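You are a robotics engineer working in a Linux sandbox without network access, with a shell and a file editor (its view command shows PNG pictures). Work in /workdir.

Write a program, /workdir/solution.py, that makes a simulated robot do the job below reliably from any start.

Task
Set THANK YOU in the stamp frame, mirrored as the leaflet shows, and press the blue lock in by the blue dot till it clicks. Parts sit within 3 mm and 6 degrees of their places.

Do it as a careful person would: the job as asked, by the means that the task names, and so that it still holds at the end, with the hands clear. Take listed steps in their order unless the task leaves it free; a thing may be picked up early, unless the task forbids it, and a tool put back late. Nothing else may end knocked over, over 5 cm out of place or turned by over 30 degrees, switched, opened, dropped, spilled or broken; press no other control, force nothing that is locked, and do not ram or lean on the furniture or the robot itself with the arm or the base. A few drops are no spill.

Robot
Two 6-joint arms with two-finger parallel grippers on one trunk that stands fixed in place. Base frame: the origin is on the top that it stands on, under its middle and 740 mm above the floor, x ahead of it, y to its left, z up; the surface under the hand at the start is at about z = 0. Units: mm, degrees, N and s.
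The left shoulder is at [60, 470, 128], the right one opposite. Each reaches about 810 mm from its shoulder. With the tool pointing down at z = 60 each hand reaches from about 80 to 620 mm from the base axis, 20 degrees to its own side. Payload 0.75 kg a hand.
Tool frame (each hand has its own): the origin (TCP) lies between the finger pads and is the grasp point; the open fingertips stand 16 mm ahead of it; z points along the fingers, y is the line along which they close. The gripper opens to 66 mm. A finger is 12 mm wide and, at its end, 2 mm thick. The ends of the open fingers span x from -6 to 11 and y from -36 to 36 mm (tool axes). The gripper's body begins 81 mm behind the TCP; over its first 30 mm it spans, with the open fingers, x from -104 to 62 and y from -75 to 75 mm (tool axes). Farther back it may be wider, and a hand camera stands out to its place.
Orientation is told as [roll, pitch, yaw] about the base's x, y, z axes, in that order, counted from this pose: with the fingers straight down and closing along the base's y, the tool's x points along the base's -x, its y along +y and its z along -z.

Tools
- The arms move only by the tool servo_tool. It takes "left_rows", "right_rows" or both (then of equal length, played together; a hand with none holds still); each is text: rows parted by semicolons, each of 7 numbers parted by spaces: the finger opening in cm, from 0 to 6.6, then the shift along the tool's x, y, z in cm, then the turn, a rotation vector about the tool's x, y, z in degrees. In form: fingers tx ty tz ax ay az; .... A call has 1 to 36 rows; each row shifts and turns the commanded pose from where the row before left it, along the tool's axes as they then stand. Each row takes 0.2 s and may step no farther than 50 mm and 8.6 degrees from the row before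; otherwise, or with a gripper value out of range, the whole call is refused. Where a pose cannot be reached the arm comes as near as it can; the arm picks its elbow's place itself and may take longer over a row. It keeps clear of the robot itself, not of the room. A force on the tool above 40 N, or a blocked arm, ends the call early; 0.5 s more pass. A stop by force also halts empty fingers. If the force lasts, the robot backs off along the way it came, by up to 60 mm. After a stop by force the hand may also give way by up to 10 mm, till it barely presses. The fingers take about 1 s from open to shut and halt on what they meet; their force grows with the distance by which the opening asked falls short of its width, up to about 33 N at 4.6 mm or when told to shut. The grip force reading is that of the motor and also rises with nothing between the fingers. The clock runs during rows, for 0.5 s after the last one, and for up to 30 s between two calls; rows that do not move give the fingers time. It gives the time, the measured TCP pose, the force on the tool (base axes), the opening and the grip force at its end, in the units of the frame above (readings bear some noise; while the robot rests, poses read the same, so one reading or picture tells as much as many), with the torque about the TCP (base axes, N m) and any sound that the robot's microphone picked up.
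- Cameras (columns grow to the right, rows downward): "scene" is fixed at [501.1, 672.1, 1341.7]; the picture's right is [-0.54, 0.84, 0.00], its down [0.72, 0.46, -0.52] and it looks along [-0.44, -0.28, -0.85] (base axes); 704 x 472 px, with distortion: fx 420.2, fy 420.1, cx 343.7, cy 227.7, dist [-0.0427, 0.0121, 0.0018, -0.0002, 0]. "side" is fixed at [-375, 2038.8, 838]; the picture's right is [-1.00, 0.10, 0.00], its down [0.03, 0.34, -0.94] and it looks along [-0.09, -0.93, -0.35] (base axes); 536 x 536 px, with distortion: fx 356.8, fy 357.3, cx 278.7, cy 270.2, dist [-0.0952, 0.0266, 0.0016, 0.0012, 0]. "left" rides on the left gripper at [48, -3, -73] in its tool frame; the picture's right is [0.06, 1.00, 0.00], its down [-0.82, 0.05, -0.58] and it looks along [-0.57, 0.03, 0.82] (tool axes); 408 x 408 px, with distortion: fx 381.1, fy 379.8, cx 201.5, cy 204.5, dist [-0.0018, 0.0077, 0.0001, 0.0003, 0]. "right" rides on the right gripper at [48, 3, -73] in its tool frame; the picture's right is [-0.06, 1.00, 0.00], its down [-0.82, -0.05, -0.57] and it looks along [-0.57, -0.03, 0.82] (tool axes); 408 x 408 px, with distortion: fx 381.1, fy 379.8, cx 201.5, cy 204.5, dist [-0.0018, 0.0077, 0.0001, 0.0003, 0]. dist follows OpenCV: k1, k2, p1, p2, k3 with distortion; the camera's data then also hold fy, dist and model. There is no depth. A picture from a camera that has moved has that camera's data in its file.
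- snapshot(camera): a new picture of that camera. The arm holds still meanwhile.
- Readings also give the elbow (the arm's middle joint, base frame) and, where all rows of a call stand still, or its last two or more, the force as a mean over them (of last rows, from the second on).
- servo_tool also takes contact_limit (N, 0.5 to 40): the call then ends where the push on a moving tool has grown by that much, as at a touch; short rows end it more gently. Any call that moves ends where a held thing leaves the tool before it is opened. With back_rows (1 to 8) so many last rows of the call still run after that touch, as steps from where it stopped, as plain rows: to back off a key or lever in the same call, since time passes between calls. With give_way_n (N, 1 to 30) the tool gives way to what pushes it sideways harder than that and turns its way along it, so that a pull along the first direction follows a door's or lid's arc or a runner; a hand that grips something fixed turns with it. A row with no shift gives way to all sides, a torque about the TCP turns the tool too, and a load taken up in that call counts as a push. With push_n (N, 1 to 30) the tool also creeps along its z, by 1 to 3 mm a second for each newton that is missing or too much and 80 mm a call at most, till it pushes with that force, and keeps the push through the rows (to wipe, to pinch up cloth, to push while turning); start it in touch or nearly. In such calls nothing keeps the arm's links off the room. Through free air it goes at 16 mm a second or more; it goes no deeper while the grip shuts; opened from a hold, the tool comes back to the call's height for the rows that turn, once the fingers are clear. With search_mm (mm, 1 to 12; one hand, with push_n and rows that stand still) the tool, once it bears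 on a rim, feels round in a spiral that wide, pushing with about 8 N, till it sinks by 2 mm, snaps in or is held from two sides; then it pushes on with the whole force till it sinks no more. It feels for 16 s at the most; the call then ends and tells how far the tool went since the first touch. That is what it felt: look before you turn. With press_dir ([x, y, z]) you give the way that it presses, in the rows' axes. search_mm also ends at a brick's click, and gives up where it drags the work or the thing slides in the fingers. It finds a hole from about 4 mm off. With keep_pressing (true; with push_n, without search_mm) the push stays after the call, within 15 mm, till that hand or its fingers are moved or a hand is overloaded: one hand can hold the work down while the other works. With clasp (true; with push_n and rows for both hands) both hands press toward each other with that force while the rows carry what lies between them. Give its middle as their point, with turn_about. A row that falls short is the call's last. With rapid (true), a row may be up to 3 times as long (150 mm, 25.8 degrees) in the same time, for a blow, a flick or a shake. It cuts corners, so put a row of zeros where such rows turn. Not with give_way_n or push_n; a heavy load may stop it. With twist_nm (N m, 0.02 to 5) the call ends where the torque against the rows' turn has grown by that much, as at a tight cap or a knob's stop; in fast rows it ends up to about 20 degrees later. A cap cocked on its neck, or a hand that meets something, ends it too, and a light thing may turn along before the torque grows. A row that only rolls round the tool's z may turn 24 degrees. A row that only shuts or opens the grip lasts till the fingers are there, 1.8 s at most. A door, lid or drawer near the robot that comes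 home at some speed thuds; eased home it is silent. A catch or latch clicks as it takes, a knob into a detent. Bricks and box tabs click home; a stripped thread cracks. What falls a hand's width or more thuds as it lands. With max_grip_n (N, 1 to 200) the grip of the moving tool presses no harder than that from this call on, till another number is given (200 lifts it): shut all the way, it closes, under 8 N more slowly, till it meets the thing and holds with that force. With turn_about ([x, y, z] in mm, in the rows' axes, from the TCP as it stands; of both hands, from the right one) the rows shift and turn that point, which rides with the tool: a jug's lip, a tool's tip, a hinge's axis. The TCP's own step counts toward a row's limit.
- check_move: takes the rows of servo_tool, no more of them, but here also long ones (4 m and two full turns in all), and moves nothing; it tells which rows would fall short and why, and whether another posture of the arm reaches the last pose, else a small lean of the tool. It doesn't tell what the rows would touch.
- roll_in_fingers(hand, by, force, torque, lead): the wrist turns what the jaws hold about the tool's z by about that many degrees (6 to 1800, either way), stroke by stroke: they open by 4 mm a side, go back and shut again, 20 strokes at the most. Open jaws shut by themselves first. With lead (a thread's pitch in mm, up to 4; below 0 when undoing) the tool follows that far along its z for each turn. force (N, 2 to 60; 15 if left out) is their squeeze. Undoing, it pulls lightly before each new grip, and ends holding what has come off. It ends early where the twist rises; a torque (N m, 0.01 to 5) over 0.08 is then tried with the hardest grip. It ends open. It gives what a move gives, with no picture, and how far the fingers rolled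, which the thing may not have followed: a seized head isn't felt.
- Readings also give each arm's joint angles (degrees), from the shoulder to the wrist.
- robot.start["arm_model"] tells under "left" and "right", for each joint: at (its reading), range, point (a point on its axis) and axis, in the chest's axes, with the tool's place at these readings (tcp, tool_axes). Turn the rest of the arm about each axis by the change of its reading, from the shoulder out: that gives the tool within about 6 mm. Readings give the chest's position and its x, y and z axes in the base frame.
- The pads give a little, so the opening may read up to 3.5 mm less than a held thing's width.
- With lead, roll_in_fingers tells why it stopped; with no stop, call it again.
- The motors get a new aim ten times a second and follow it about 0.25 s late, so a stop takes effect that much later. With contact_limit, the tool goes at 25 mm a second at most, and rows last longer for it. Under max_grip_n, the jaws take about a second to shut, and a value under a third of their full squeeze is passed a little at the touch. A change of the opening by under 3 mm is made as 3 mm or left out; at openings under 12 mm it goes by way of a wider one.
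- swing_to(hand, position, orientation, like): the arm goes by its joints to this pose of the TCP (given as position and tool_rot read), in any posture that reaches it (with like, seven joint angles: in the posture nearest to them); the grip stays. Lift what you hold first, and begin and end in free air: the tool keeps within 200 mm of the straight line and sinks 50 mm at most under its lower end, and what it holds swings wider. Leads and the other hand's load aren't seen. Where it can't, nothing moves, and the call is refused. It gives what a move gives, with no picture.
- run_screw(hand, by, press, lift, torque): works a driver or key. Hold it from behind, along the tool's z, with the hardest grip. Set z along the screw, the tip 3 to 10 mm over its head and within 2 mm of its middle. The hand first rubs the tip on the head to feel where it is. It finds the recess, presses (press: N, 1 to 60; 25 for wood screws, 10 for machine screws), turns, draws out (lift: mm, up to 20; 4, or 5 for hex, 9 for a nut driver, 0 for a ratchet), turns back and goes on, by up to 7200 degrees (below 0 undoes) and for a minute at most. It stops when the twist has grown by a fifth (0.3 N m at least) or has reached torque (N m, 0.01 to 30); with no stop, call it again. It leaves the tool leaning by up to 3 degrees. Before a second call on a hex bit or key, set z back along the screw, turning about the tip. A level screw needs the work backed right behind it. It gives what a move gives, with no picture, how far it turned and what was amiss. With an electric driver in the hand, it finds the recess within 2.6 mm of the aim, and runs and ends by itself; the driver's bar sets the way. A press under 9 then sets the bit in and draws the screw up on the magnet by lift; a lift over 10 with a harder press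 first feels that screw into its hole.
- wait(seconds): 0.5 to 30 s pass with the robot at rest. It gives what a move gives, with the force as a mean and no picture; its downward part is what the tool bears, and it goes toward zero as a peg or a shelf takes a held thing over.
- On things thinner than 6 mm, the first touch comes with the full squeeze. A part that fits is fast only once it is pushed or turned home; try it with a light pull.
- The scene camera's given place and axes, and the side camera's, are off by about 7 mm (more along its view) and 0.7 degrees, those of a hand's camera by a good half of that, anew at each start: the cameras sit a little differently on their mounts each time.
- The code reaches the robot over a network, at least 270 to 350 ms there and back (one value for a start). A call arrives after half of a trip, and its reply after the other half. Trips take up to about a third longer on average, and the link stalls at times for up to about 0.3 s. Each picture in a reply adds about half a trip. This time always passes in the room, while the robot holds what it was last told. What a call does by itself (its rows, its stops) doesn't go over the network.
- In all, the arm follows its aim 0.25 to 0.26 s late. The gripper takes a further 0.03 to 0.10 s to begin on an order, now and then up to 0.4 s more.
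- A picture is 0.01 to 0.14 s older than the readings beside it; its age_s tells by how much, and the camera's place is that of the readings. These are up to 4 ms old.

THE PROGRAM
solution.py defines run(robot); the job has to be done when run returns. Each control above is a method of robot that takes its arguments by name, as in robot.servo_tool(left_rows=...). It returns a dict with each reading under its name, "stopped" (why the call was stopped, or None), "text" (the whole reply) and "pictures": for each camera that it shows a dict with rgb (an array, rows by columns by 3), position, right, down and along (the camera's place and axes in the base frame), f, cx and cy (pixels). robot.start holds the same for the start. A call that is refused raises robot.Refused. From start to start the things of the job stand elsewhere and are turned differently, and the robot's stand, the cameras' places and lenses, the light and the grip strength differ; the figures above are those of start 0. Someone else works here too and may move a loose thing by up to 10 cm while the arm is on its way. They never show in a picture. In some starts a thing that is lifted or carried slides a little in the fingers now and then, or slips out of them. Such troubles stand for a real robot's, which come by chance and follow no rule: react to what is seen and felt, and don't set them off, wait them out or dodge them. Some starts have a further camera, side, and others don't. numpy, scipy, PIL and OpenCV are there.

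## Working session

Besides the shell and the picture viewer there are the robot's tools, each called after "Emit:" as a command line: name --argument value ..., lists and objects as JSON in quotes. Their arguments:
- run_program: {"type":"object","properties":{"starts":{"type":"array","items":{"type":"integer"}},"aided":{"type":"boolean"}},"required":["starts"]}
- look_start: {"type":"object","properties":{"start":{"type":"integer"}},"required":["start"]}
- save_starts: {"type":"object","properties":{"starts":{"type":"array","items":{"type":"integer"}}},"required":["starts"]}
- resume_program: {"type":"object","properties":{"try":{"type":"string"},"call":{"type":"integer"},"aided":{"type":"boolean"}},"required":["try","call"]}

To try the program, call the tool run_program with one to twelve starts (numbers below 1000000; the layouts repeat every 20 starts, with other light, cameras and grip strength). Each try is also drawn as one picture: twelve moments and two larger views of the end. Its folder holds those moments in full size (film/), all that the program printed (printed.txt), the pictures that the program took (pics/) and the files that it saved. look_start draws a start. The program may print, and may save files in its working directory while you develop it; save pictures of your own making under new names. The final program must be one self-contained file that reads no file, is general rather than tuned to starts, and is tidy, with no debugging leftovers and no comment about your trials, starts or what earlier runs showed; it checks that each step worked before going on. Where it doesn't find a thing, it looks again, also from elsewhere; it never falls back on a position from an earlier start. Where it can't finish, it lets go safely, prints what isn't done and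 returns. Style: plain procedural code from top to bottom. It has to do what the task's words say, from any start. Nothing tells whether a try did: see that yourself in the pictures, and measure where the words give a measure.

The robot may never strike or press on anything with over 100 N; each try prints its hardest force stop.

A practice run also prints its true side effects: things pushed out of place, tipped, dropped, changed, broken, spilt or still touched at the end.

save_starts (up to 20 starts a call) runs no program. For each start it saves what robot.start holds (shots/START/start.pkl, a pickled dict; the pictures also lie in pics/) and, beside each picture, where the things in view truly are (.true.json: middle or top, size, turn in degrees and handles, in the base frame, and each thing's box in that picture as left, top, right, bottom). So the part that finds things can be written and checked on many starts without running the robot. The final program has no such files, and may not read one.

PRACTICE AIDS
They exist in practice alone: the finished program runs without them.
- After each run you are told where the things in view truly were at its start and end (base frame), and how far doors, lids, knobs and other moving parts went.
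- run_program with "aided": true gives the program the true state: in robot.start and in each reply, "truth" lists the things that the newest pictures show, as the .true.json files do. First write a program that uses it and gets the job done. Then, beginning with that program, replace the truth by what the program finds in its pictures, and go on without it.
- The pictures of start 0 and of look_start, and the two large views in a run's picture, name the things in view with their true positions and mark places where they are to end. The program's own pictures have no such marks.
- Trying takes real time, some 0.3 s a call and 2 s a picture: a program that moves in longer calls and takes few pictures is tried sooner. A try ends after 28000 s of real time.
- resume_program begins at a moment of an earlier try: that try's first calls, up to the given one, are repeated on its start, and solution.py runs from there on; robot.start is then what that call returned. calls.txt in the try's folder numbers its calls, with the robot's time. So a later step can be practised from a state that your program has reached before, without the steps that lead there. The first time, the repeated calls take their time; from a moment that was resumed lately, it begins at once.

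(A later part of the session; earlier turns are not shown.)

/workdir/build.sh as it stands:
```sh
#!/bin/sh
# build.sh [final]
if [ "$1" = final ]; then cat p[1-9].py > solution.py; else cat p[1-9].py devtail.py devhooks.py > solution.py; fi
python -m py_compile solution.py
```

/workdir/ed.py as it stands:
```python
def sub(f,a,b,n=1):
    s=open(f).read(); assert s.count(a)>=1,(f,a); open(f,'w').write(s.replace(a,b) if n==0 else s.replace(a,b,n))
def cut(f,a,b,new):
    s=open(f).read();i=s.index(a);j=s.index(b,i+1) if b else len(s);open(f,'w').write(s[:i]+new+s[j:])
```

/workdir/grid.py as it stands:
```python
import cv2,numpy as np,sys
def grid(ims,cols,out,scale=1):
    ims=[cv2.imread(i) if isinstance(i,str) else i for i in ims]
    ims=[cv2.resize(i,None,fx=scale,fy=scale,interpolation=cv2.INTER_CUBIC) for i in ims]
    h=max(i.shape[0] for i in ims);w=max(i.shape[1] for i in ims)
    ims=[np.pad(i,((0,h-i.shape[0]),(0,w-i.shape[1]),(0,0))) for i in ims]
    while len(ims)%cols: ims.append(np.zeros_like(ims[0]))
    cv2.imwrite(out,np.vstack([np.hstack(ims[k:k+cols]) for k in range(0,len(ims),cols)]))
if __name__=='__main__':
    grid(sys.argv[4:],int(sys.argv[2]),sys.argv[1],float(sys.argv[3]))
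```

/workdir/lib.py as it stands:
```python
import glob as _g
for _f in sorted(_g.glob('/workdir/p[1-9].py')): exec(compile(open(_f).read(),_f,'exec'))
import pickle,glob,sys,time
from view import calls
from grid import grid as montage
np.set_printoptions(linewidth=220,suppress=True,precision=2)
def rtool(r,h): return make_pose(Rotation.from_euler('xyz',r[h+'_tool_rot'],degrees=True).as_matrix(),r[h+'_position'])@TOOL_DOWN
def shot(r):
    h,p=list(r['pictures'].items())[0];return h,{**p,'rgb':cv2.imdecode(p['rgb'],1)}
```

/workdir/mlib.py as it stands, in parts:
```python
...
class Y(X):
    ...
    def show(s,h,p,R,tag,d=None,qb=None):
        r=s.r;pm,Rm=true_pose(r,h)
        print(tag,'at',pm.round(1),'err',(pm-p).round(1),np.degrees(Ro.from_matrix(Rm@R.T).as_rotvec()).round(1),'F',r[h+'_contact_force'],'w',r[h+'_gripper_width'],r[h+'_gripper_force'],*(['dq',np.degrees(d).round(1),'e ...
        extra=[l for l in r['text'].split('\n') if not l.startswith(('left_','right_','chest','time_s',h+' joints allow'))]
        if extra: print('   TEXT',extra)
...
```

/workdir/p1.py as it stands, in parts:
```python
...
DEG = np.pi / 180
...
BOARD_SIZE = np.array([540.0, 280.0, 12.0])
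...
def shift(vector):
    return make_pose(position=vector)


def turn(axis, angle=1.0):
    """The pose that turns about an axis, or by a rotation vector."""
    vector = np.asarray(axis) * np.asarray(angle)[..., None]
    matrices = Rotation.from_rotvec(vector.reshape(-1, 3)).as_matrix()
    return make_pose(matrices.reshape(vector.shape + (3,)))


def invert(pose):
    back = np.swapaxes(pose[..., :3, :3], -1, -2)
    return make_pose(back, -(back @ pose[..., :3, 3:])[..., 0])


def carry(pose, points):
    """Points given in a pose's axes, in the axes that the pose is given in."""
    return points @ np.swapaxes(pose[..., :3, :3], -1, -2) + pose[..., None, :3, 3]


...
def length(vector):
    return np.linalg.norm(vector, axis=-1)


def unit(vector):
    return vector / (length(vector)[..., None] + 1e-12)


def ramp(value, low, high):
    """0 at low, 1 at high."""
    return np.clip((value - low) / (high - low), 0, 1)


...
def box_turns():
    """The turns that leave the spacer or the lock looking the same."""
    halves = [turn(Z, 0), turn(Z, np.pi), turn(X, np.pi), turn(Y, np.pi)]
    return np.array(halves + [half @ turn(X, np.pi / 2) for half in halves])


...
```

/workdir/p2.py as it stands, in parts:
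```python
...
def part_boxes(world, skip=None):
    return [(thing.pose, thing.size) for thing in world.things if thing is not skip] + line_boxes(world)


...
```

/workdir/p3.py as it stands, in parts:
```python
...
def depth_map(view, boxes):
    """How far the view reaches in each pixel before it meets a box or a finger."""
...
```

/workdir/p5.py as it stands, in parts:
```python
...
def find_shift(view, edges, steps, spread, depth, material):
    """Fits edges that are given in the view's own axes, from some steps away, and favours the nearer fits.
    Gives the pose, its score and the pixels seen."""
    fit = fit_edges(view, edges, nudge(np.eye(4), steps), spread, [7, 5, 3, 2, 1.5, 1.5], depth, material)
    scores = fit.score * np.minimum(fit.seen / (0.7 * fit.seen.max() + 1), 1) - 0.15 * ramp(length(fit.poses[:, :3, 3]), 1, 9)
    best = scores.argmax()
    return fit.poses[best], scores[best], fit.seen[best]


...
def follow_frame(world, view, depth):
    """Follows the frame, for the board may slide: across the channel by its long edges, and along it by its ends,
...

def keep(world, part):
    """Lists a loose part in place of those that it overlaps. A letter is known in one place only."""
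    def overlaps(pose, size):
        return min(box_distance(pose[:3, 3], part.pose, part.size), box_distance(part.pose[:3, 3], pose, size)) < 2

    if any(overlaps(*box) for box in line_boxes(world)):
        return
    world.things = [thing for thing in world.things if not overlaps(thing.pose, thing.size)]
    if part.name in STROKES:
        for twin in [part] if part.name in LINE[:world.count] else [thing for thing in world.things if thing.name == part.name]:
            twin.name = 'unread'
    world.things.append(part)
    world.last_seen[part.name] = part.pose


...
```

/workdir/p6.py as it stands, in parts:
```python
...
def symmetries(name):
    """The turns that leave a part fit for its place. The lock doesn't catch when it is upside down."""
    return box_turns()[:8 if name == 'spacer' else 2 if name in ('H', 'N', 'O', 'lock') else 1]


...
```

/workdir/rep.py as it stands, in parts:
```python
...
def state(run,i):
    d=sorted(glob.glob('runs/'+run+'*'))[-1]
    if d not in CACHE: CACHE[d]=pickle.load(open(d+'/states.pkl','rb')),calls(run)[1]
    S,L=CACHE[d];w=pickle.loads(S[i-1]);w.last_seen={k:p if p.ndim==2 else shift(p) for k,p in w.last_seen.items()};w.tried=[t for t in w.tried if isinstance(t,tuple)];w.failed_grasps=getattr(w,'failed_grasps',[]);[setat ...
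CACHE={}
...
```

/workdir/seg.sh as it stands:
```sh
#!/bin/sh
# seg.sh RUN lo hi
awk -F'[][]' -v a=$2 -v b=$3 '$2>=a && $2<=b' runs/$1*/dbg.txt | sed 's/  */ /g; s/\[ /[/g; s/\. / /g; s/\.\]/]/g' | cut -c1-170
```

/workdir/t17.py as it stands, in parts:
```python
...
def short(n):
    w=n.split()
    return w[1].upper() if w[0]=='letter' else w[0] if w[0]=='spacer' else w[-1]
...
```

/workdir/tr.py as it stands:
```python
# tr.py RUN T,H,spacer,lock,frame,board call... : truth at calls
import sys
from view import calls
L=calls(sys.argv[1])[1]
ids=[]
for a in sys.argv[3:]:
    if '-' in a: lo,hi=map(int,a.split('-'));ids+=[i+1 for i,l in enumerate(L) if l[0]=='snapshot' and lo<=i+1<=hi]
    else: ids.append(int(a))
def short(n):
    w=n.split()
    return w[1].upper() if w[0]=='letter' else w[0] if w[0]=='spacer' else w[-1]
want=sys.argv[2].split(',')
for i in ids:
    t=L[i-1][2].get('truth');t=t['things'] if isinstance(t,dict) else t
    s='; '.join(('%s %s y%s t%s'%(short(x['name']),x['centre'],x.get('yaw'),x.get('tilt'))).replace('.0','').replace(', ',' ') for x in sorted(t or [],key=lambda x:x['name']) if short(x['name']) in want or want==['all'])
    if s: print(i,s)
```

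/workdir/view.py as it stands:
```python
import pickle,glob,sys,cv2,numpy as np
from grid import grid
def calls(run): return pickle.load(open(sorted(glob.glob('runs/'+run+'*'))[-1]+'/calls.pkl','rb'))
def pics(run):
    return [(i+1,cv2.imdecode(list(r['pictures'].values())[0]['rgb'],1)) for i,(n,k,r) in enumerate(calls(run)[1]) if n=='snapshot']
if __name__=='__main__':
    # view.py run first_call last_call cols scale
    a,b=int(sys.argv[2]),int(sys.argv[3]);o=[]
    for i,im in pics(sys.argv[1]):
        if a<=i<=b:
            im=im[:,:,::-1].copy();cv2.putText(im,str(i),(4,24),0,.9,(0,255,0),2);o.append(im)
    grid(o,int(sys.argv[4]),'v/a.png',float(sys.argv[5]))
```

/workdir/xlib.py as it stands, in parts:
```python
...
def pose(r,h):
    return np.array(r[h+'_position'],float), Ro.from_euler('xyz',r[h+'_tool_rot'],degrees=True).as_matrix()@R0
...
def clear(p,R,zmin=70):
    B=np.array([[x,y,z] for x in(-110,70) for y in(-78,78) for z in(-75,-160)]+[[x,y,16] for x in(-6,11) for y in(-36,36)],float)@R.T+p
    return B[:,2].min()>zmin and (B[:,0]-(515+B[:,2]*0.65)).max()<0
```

View /workdir/v/a.png

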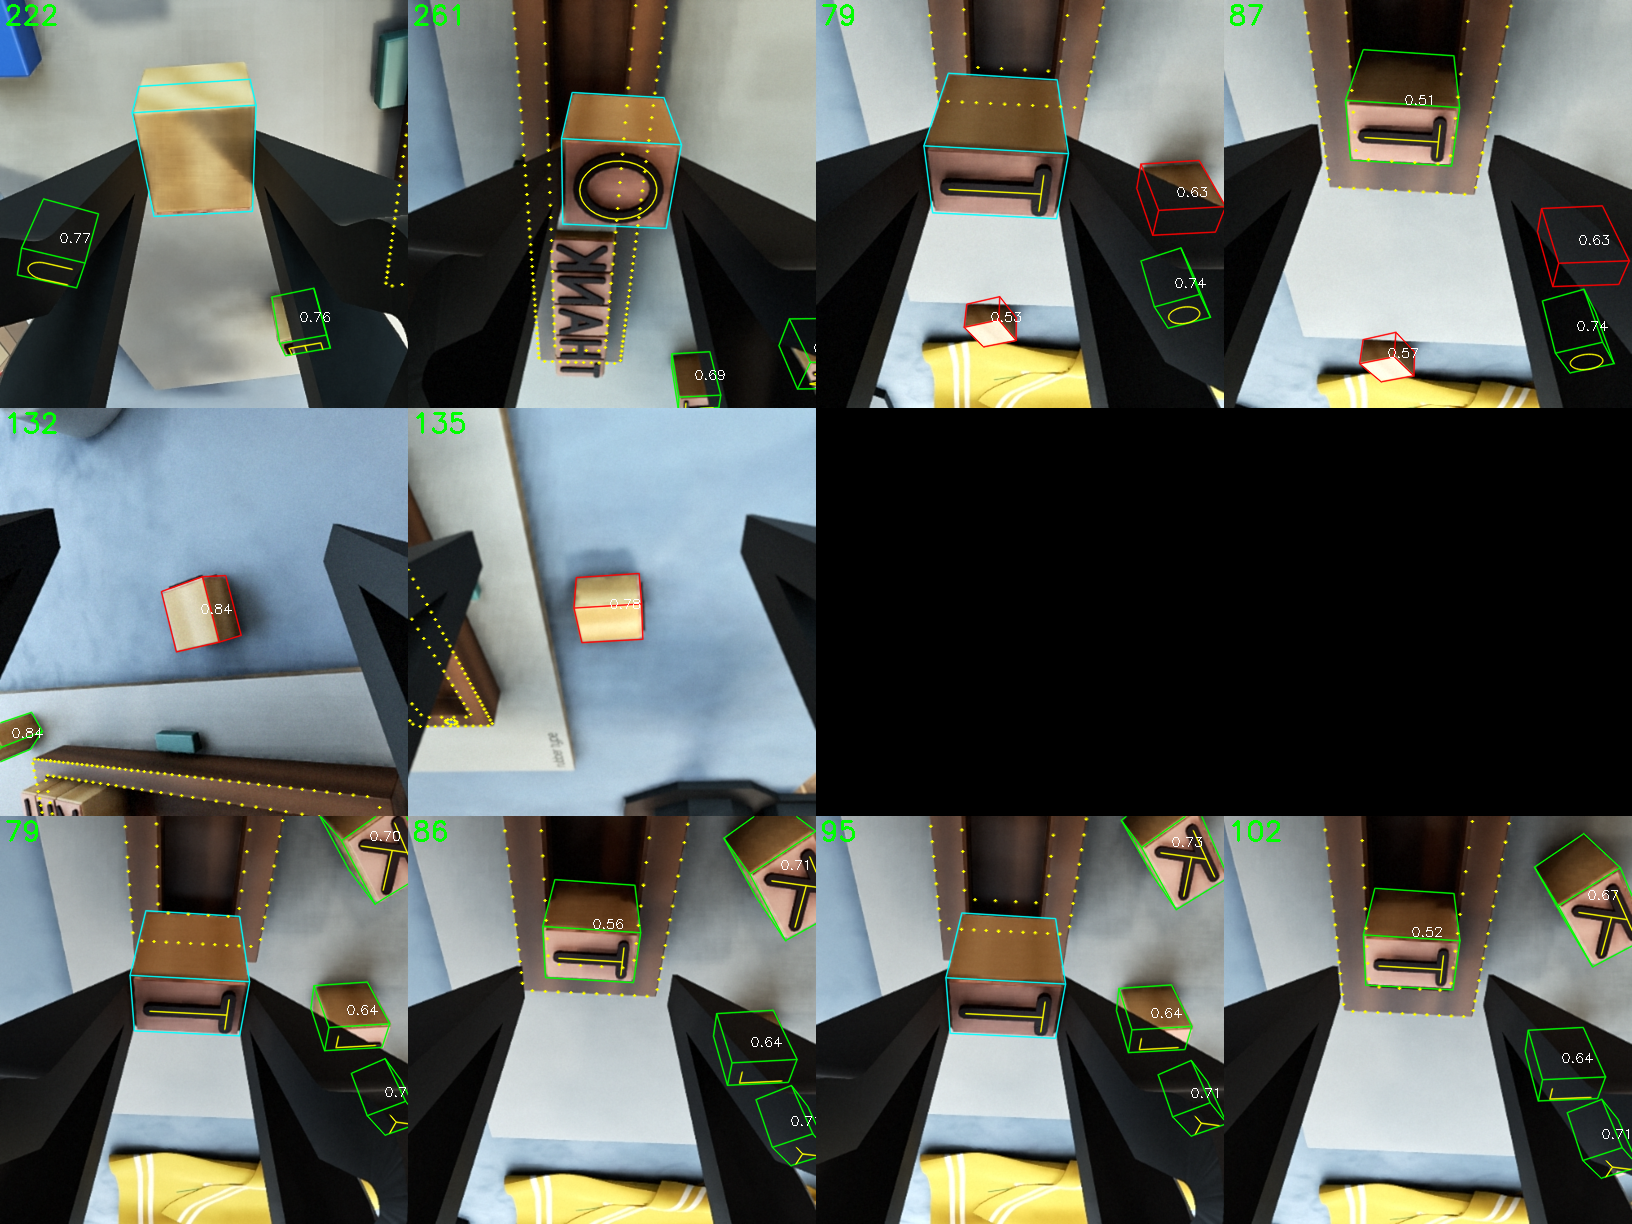

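```bash
cd /workdir && cat > t23.py <<'E'
# t23.py GLOB : replay follow_frame, list the larger jumps with their evidence and the error against truth
from rep import *
import lib
from t17 import short
def one(run):
    L=calls(run)[1];out=[];rec=[]
    def fs(*a):
        r=FS(*a);rec.append(r);return r
    lib.find_shift=fs
    for i,l in enumerate(L):
        if l[0]!='snapshot' or i<30: continue
        w,v,r=state(run,i+1)
        if w.leaflet is None: continue
        T={short(x['name']):x for x in r['truth']}
        if 'frame' in T: tf=shift(T['frame']['centre'])@turn(Z,T['frame']['yaw']*DEG)
        load=[] if v.arm.held is None else [(v.tool@v.arm.grip,v.arm.held.size)]
        rec.clear();f0=w.frame;ok=follow_frame(w,v,depth_map(v,part_boxes(w)+load))
        if not ok: continue
        e0,e1=[(invert(tf)@f)[:2,3] for f in (f0,w.frame)]
        out.append((run,i+1,v.arm.held.name if load else '-',w.count,e0,e1,rec[-2][1:],rec[-1][1:],len(rec)))
    CACHE.clear()
    return out
FS=lib.find_shift
from multiprocessing import Pool
runs=[d[5:] for d in sorted(glob.glob('runs/'+sys.argv[1]+'*'))]
R=sum(Pool(2).map(one,runs,1),[]);pickle.dump(R,open('data/t23.pkl','wb'))
print(len(R),'bad along',sum(abs(r[5][0])>5 for r in R),'bad across',sum(abs(r[5][1])>5 for r in R))
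for r in R:
    j=r[5]-r[4]
    for k,n in ((0,'along'),(1,'across')):
        if abs(j[k])>4: print(r[0][:3],r[0][9:],r[1],r[2],r[3],n,'%.0f -> %.0f'%(r[4][k],r[5][k]),'score %.2f seen %.0f'%r[7-k],'BAD' if abs(r[5][k])>abs(r[4][k]) else '')
E
time python t23.py '01[78]'
```

```text
1490 bad along 31 bad across 426
017 51 390 - 9 along 0 -> 11 score 0.40 seen 49 BAD
017 51 390 - 9 across 9 -> 4 score 0.36 seen 325 
017 51 434 lock 9 along 3 -> -4 score 0.63 seen 175 BAD
017 55 74 T 0 along 1 -> -11 score 0.53 seen 64 BAD
017 55 388 - 7 across 15 -> 21 score 0.31 seen 245 BAD
017 55 409 O 7 across 18 -> 6 score 0.39 seen 355 
017 57 465 lock 9 along -2 -> -11 score 0.56 seen 200 BAD
017 57 467 lock 9 along 2 -> -9 score 0.63 seen 187 BAD
017 58 401 N 3 across 12 -> 5 score 0.57 seen 332 
017 59 154 H 1 across 4 -> 14 score 0.38 seen 270 BAD
017 61 184 - 5 across -5 -> 5 score 0.35 seen 205 BAD
017 63 350 - 9 along 3 -> -1 score 0.57 seen 382 
017 63 379 lock 9 along 5 -> 1 score 0.77 seen 226 
017 63 396 lock 9 along -8 -> 0 score 0.70 seen 300 
017 63 406 lock 9 along -3 -> 3 score 0.69 seen 311 BAD
017 63 411 lock 9 along -3 -> 2 score 0.62 seen 304 
017 63 413 lock 9 along -5 -> 3 score 0.71 seen 300 
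017 63 701 U 8 along -0 -> -8 score 0.38 seen 165 BAD
017 63 747 - 8 along -8 -> -4 score 0.39 seen 334 
017 63 784 lock 9 along 0 -> -4 score 0.76 seen 170 BAD
018 64 136 - 3 along 1 -> 6 score 0.70 seen 51 BAD
018 64 165 N 3 along 6 -> 2 score 0.36 seen 151 
018 74 81 T 0 along -2 -> -15 score 0.52 seen 65 BAD
018 75 222 unread 7 across 6 -> 16 score 0.28 seen 206 BAD
018 75 261 O 7 across 16 -> 6 score 0.33 seen 415 
018 77 79 T 0 along -3 -> -16 score 0.32 seen 70 BAD
018 77 87 - 0 along -16 -> -2 score 0.72 seen 193 
018 78 132 - 3 along -2 -> 3 score 0.46 seen 128 BAD
018 78 135 - 3 along 4 -> -4 score 0.51 seen 109 BAD
018 83 79 T 0 along 1 -> -7 score 0.34 seen 48 BAD
018 83 86 - 0 along -7 -> 0 score 0.72 seen 127 
018 83 95 T 0 along 0 -> -9 score 0.53 seen 59 BAD
018 83 102 - 0 along -15 -> 1 score 0.62 seen 171 
real	3m2.710s
user	5m46.157s
sys	0m2.574s
```

```bash
cd /workdir && python - <<'E'
from ed import *
sub('p5.py','''    """Fits edges that are given in the view's own axes, from some steps away, and favours the nearer fits.
    Gives the pose, its score and the pixels seen."""''','''    """Fits edges that are given in the view's own axes, from some steps away. The farther a fit lies, the more of
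    the edges it has to show. Gives the pose, its score and the pixels seen."""''')
sub('p5.py',"""    scores = fit.score * np.minimum(fit.seen / (0.7 * fit.seen.max() + 1), 1) - 0.15 * ramp(length(fit.poses[:, :3, 3]), 1, 9)
""","""    moved = length(fit.poses[:, :3, 3])
    scores = fit.score * np.minimum(fit.seen / (0.7 * fit.seen.max() + 1), 1) - 0.15 * ramp(moved, 1, 9)
    scores *= moved < 3.5 + (fit.score * fit.seen / 45) ** 2
""")
sub('p5.py','''def keep(world, part):''','''def top_side_up(world, pose):
    """The spacer's top bears no mark. It is taken to be up, or to point outward if the spacer has toppled off the board."""
    place = carry(invert(world.board), pose[None, :3, 3])[0]
    outward = world.board[:3, :2] @ unit(place[:2] - place[:2].clip(-BOARD_SIZE[:2] / 2, BOARD_SIZE[:2] / 2))
    poses = pose @ box_turns()
    return poses[(poses[:, :3, 2] @ (Z + 0.8 * outward + 0.05 * pose[:3, 2])).argmax()]


def keep(world, part):''')
sub('p5.py',"            twin.name = 'unread'\n","            twin.name = 'unread'\n    if part.name == 'spacer':\n        part.pose = top_side_up(world, part.pose)\n")
sub('p6.py',"box_turns()[:8 if name == 'spacer' else 2 if name in ('H', 'N', 'O', 'lock') else 1]","box_turns()[:2 if name in ('H', 'N', 'O', 'spacer', 'lock') else 1]")
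E
./build.sh; python t23.py '01[78]'
```

```text
1490 bad along 24 bad across 426
017 51 390 - 9 across 9 -> 4 score 0.36 seen 325 
017 51 434 lock 9 along 3 -> -4 score 0.63 seen 175 BAD
017 55 388 - 7 across 15 -> 21 score 0.31 seen 245 BAD
017 55 409 O 7 across 18 -> 6 score 0.39 seen 355 
017 57 465 lock 9 along -2 -> -11 score 0.56 seen 200 BAD
017 57 467 lock 9 along 2 -> -9 score 0.63 seen 187 BAD
017 58 401 N 3 across 12 -> 5 score 0.57 seen 332 
017 59 154 H 1 across 4 -> 14 score 0.38 seen 270 BAD
017 61 184 - 5 across -5 -> 5 score 0.35 seen 205 BAD
017 63 350 - 9 along 3 -> -1 score 0.57 seen 382 
017 63 379 lock 9 along 5 -> 1 score 0.77 seen 226 
017 63 396 lock 9 along -8 -> 0 score 0.70 seen 300 
017 63 406 lock 9 along -3 -> 3 score 0.69 seen 311 BAD
017 63 411 lock 9 along -3 -> 2 score 0.62 seen 304 
017 63 413 lock 9 along -5 -> 3 score 0.71 seen 300 
017 63 747 - 8 along -8 -> -4 score 0.39 seen 334 
017 63 784 lock 9 along 0 -> -4 score 0.76 seen 170 BAD
018 64 165 N 3 along 6 -> 2 score 0.36 seen 151 
018 75 261 O 7 across 16 -> 6 score 0.33 seen 415 
018 77 87 - 0 along -16 -> -2 score 0.72 seen 193 
018 78 132 - 3 along -2 -> 3 score 0.46 seen 128 BAD
018 83 86 - 0 along -7 -> 0 score 0.72 seen 127 
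```

```bash
cd /workdir && ./seg.sh 018_start68 243 440 | grep "WORK\|fingers 0\|PUT\|grasp" | cut -c1-120 | awk '!/grasp/ || !s[$0]++' | grep -v "^.* grasp" ; python tr.py 018_start68 lock 245 262 279 290 304 321 339 378 389 404 440; ./seg.sh 018_start67 285 366 | grep "WORK\|fingers 0\|PUT" | cut -c1-120;  python tr.py 018_start67 lock 287 303 319 332; grep -h "fingers 0" runs/018_start6[78]/dbg.txt | awk '{printf "%s ",$NF}'
```

```text
[243] WORK lock 0 lock[409.7 14.8 30.9] ln28 s0.38 t=513
[251] fingers 0 -> 26.8
[255] PUT [308 271 26] turns 0.0
[260] WORK lock 1 lock[307.9 269.6 25.9] ln0 s0.84 t=550
[267] fingers 0 -> 26.8
[279] WORK lock 2 lock[285.1 121.2 37.7] ln0 s0.87 t=587
[282] fingers 0 -> 0.0
[288] WORK lock 3 lock[285 121.4 37.6] ln0 s0.87 t=607
[295] fingers 0 -> 26.8
[299] PUT [428 272 20] turns 1.0
[304] WORK lock 4 lock[429 271.2 20 ] ln0 s0.43 t=640
[310] fingers 0 -> 26.8
[314] PUT [429 72 26] turns 0.0
[321] WORK lock 5 lock[421.5 64.2 21 ] ln0 s0.63 t=677
[330] fingers 0 -> 26.8
[334] PUT [469 232 20] turns 1.0
[339] WORK lock 6 lock[469.5 232.9 20.4] ln1 s0.87 t=722
[345] fingers 0 -> 26.8
[350] PUT [469 132 26] turns 0.0
[355] WORK lock 7 lock[469.4 132.4 28.3] ln1 s0.83 t=758
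[361] fingers 0 -> 26.8
[378] WORK lock 8 lock[287.3 121.3 37.8] ln0 s0.72 t=806
[382] fingers 0 -> 0.0
[389] WORK lock 9 lock[287.3 121.3 37.6] ln0 s0.72 t=828
[395] fingers 0 -> 26.8
[399] PUT [448 272 20] turns 1.0
[404] WORK lock 10 lock[448.3 268.2 20 ] ln0 s0.43 t=860
[411] fingers 0 -> 26.8
[415] PUT [449 92 26] turns 0.0
[422] WORK lock 11 lock[452.9 90.6 28.7] ln0 s0.83 t=898
[428] fingers 0 -> 26.8
[440] WORK lock 12 lock[288.3 121.2 37.7] ln0 s0.89 t=929
245 lock [404 -1 20] y82 t90
262 lock [304 268 27] y40 t180
279 lock [281 120 39] y89 t180
290 lock [282 119 39] y89 t180
304 lock [424 269 20] y86 t90
321 lock [426 67 27] y40 t0
339 lock [466 230 20] y-95 t90
378 lock [283 120 39] y-92 t180
389 lock [284 119 39] y-92 t180
404 lock [443 266 20] y-95 t90
440 lock [284 121 40] y88 t0
[285] WORK lock 0 lock[507.6 -58.1 13.4] ln30 s0.89 t=611
[294] fingers 0 -> 27.6
[298] PUT [465 87 26] turns 1.0
[303] WORK lock 1 lock[465 87.3 27.2] ln1 s0.84 t=650
[310] fingers 0 -> 14.8
[314] PUT [465 247 26] turns 0.0
[319] WORK lock 2 lock[464.9 243.7 25.2] ln0 s0.63 t=690
[325] fingers 0 -> 27.8
[327] PUT [465 267 26] turns 1.0
[332] WORK lock 3 lock[467.1 267.6 26.2] ln0 s0.69 t=717
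[339] fingers 0 -> 14.8
[343] PUT [465 247 26] turns 0.0
[348] WORK lock 4 lock[465 241.6 25.9] ln1 s0.61 t=749
[354] fingers 0 -> 26.8
[366] WORK lock 5 lock[280.3 117.7 38.4] ln0 s0.73 t=784
287 lock [508 -57 14] y0 t119
303 lock [465 90 27] y-164 t180
319 lock [466 249 26] y-19 t90
332 lock [467 269 26] y-20 t90
26.8 26.8 26.8 26.8 26.8 26.8 26.8 26.8 26.8 26.8 26.8 27.6 14.8 27.8 14.8 26.8 0.0 26.8 26.8 26.8 26.8 26.8 26.8 26.8 26.8 26.8 26.8 26.8 0.0 26.8 26.8 26.8 26.8 26.8 0.0 26.8 26.8 26.8 0.0 
```

```bash
cd /workdir && wc -l p*.py && ls
```

```text
  243 p1.py
  256 p2.py
  250 p3.py
  186 p4.py
  426 p5.py
  190 p6.py
  230 p7.py
  128 p9.py
 1909 total
__pycache__
brief.sh
build.sh
cal1.pkl
cal13.pkl
cal5.pkl
cal9.pkl
calib2.py
col.py
data
dev.py
devhooks.py
devtail.py
dlib.py
e1.py
e12.py
e2.py
ed.py
fin.py
fric.py
grid.py
letters.pkl
lib.py
mkdata.py
mlib.py
old
p1.py
p2.py
p3.py
p4.py
p5.py
p6.py
p7.py
p9.py
pics
rep.py
runs
seg.sh
shots
show.py
solution.py
start0
summ.py
t0.py
t1.py
t10.py
t11.py
t12.py
t13.py
t14.py
t15.py
t16.py
t17.py
t18.py
t19.py
t2.py
t20.py
t21.py
t22.py
t23.py
t3.py
t4.py
t5.py
t6.py
t7.py
t8.py
t9.py
t_finger.py
t_finger2.py
tr.py
v
view.py
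xlib.py
```

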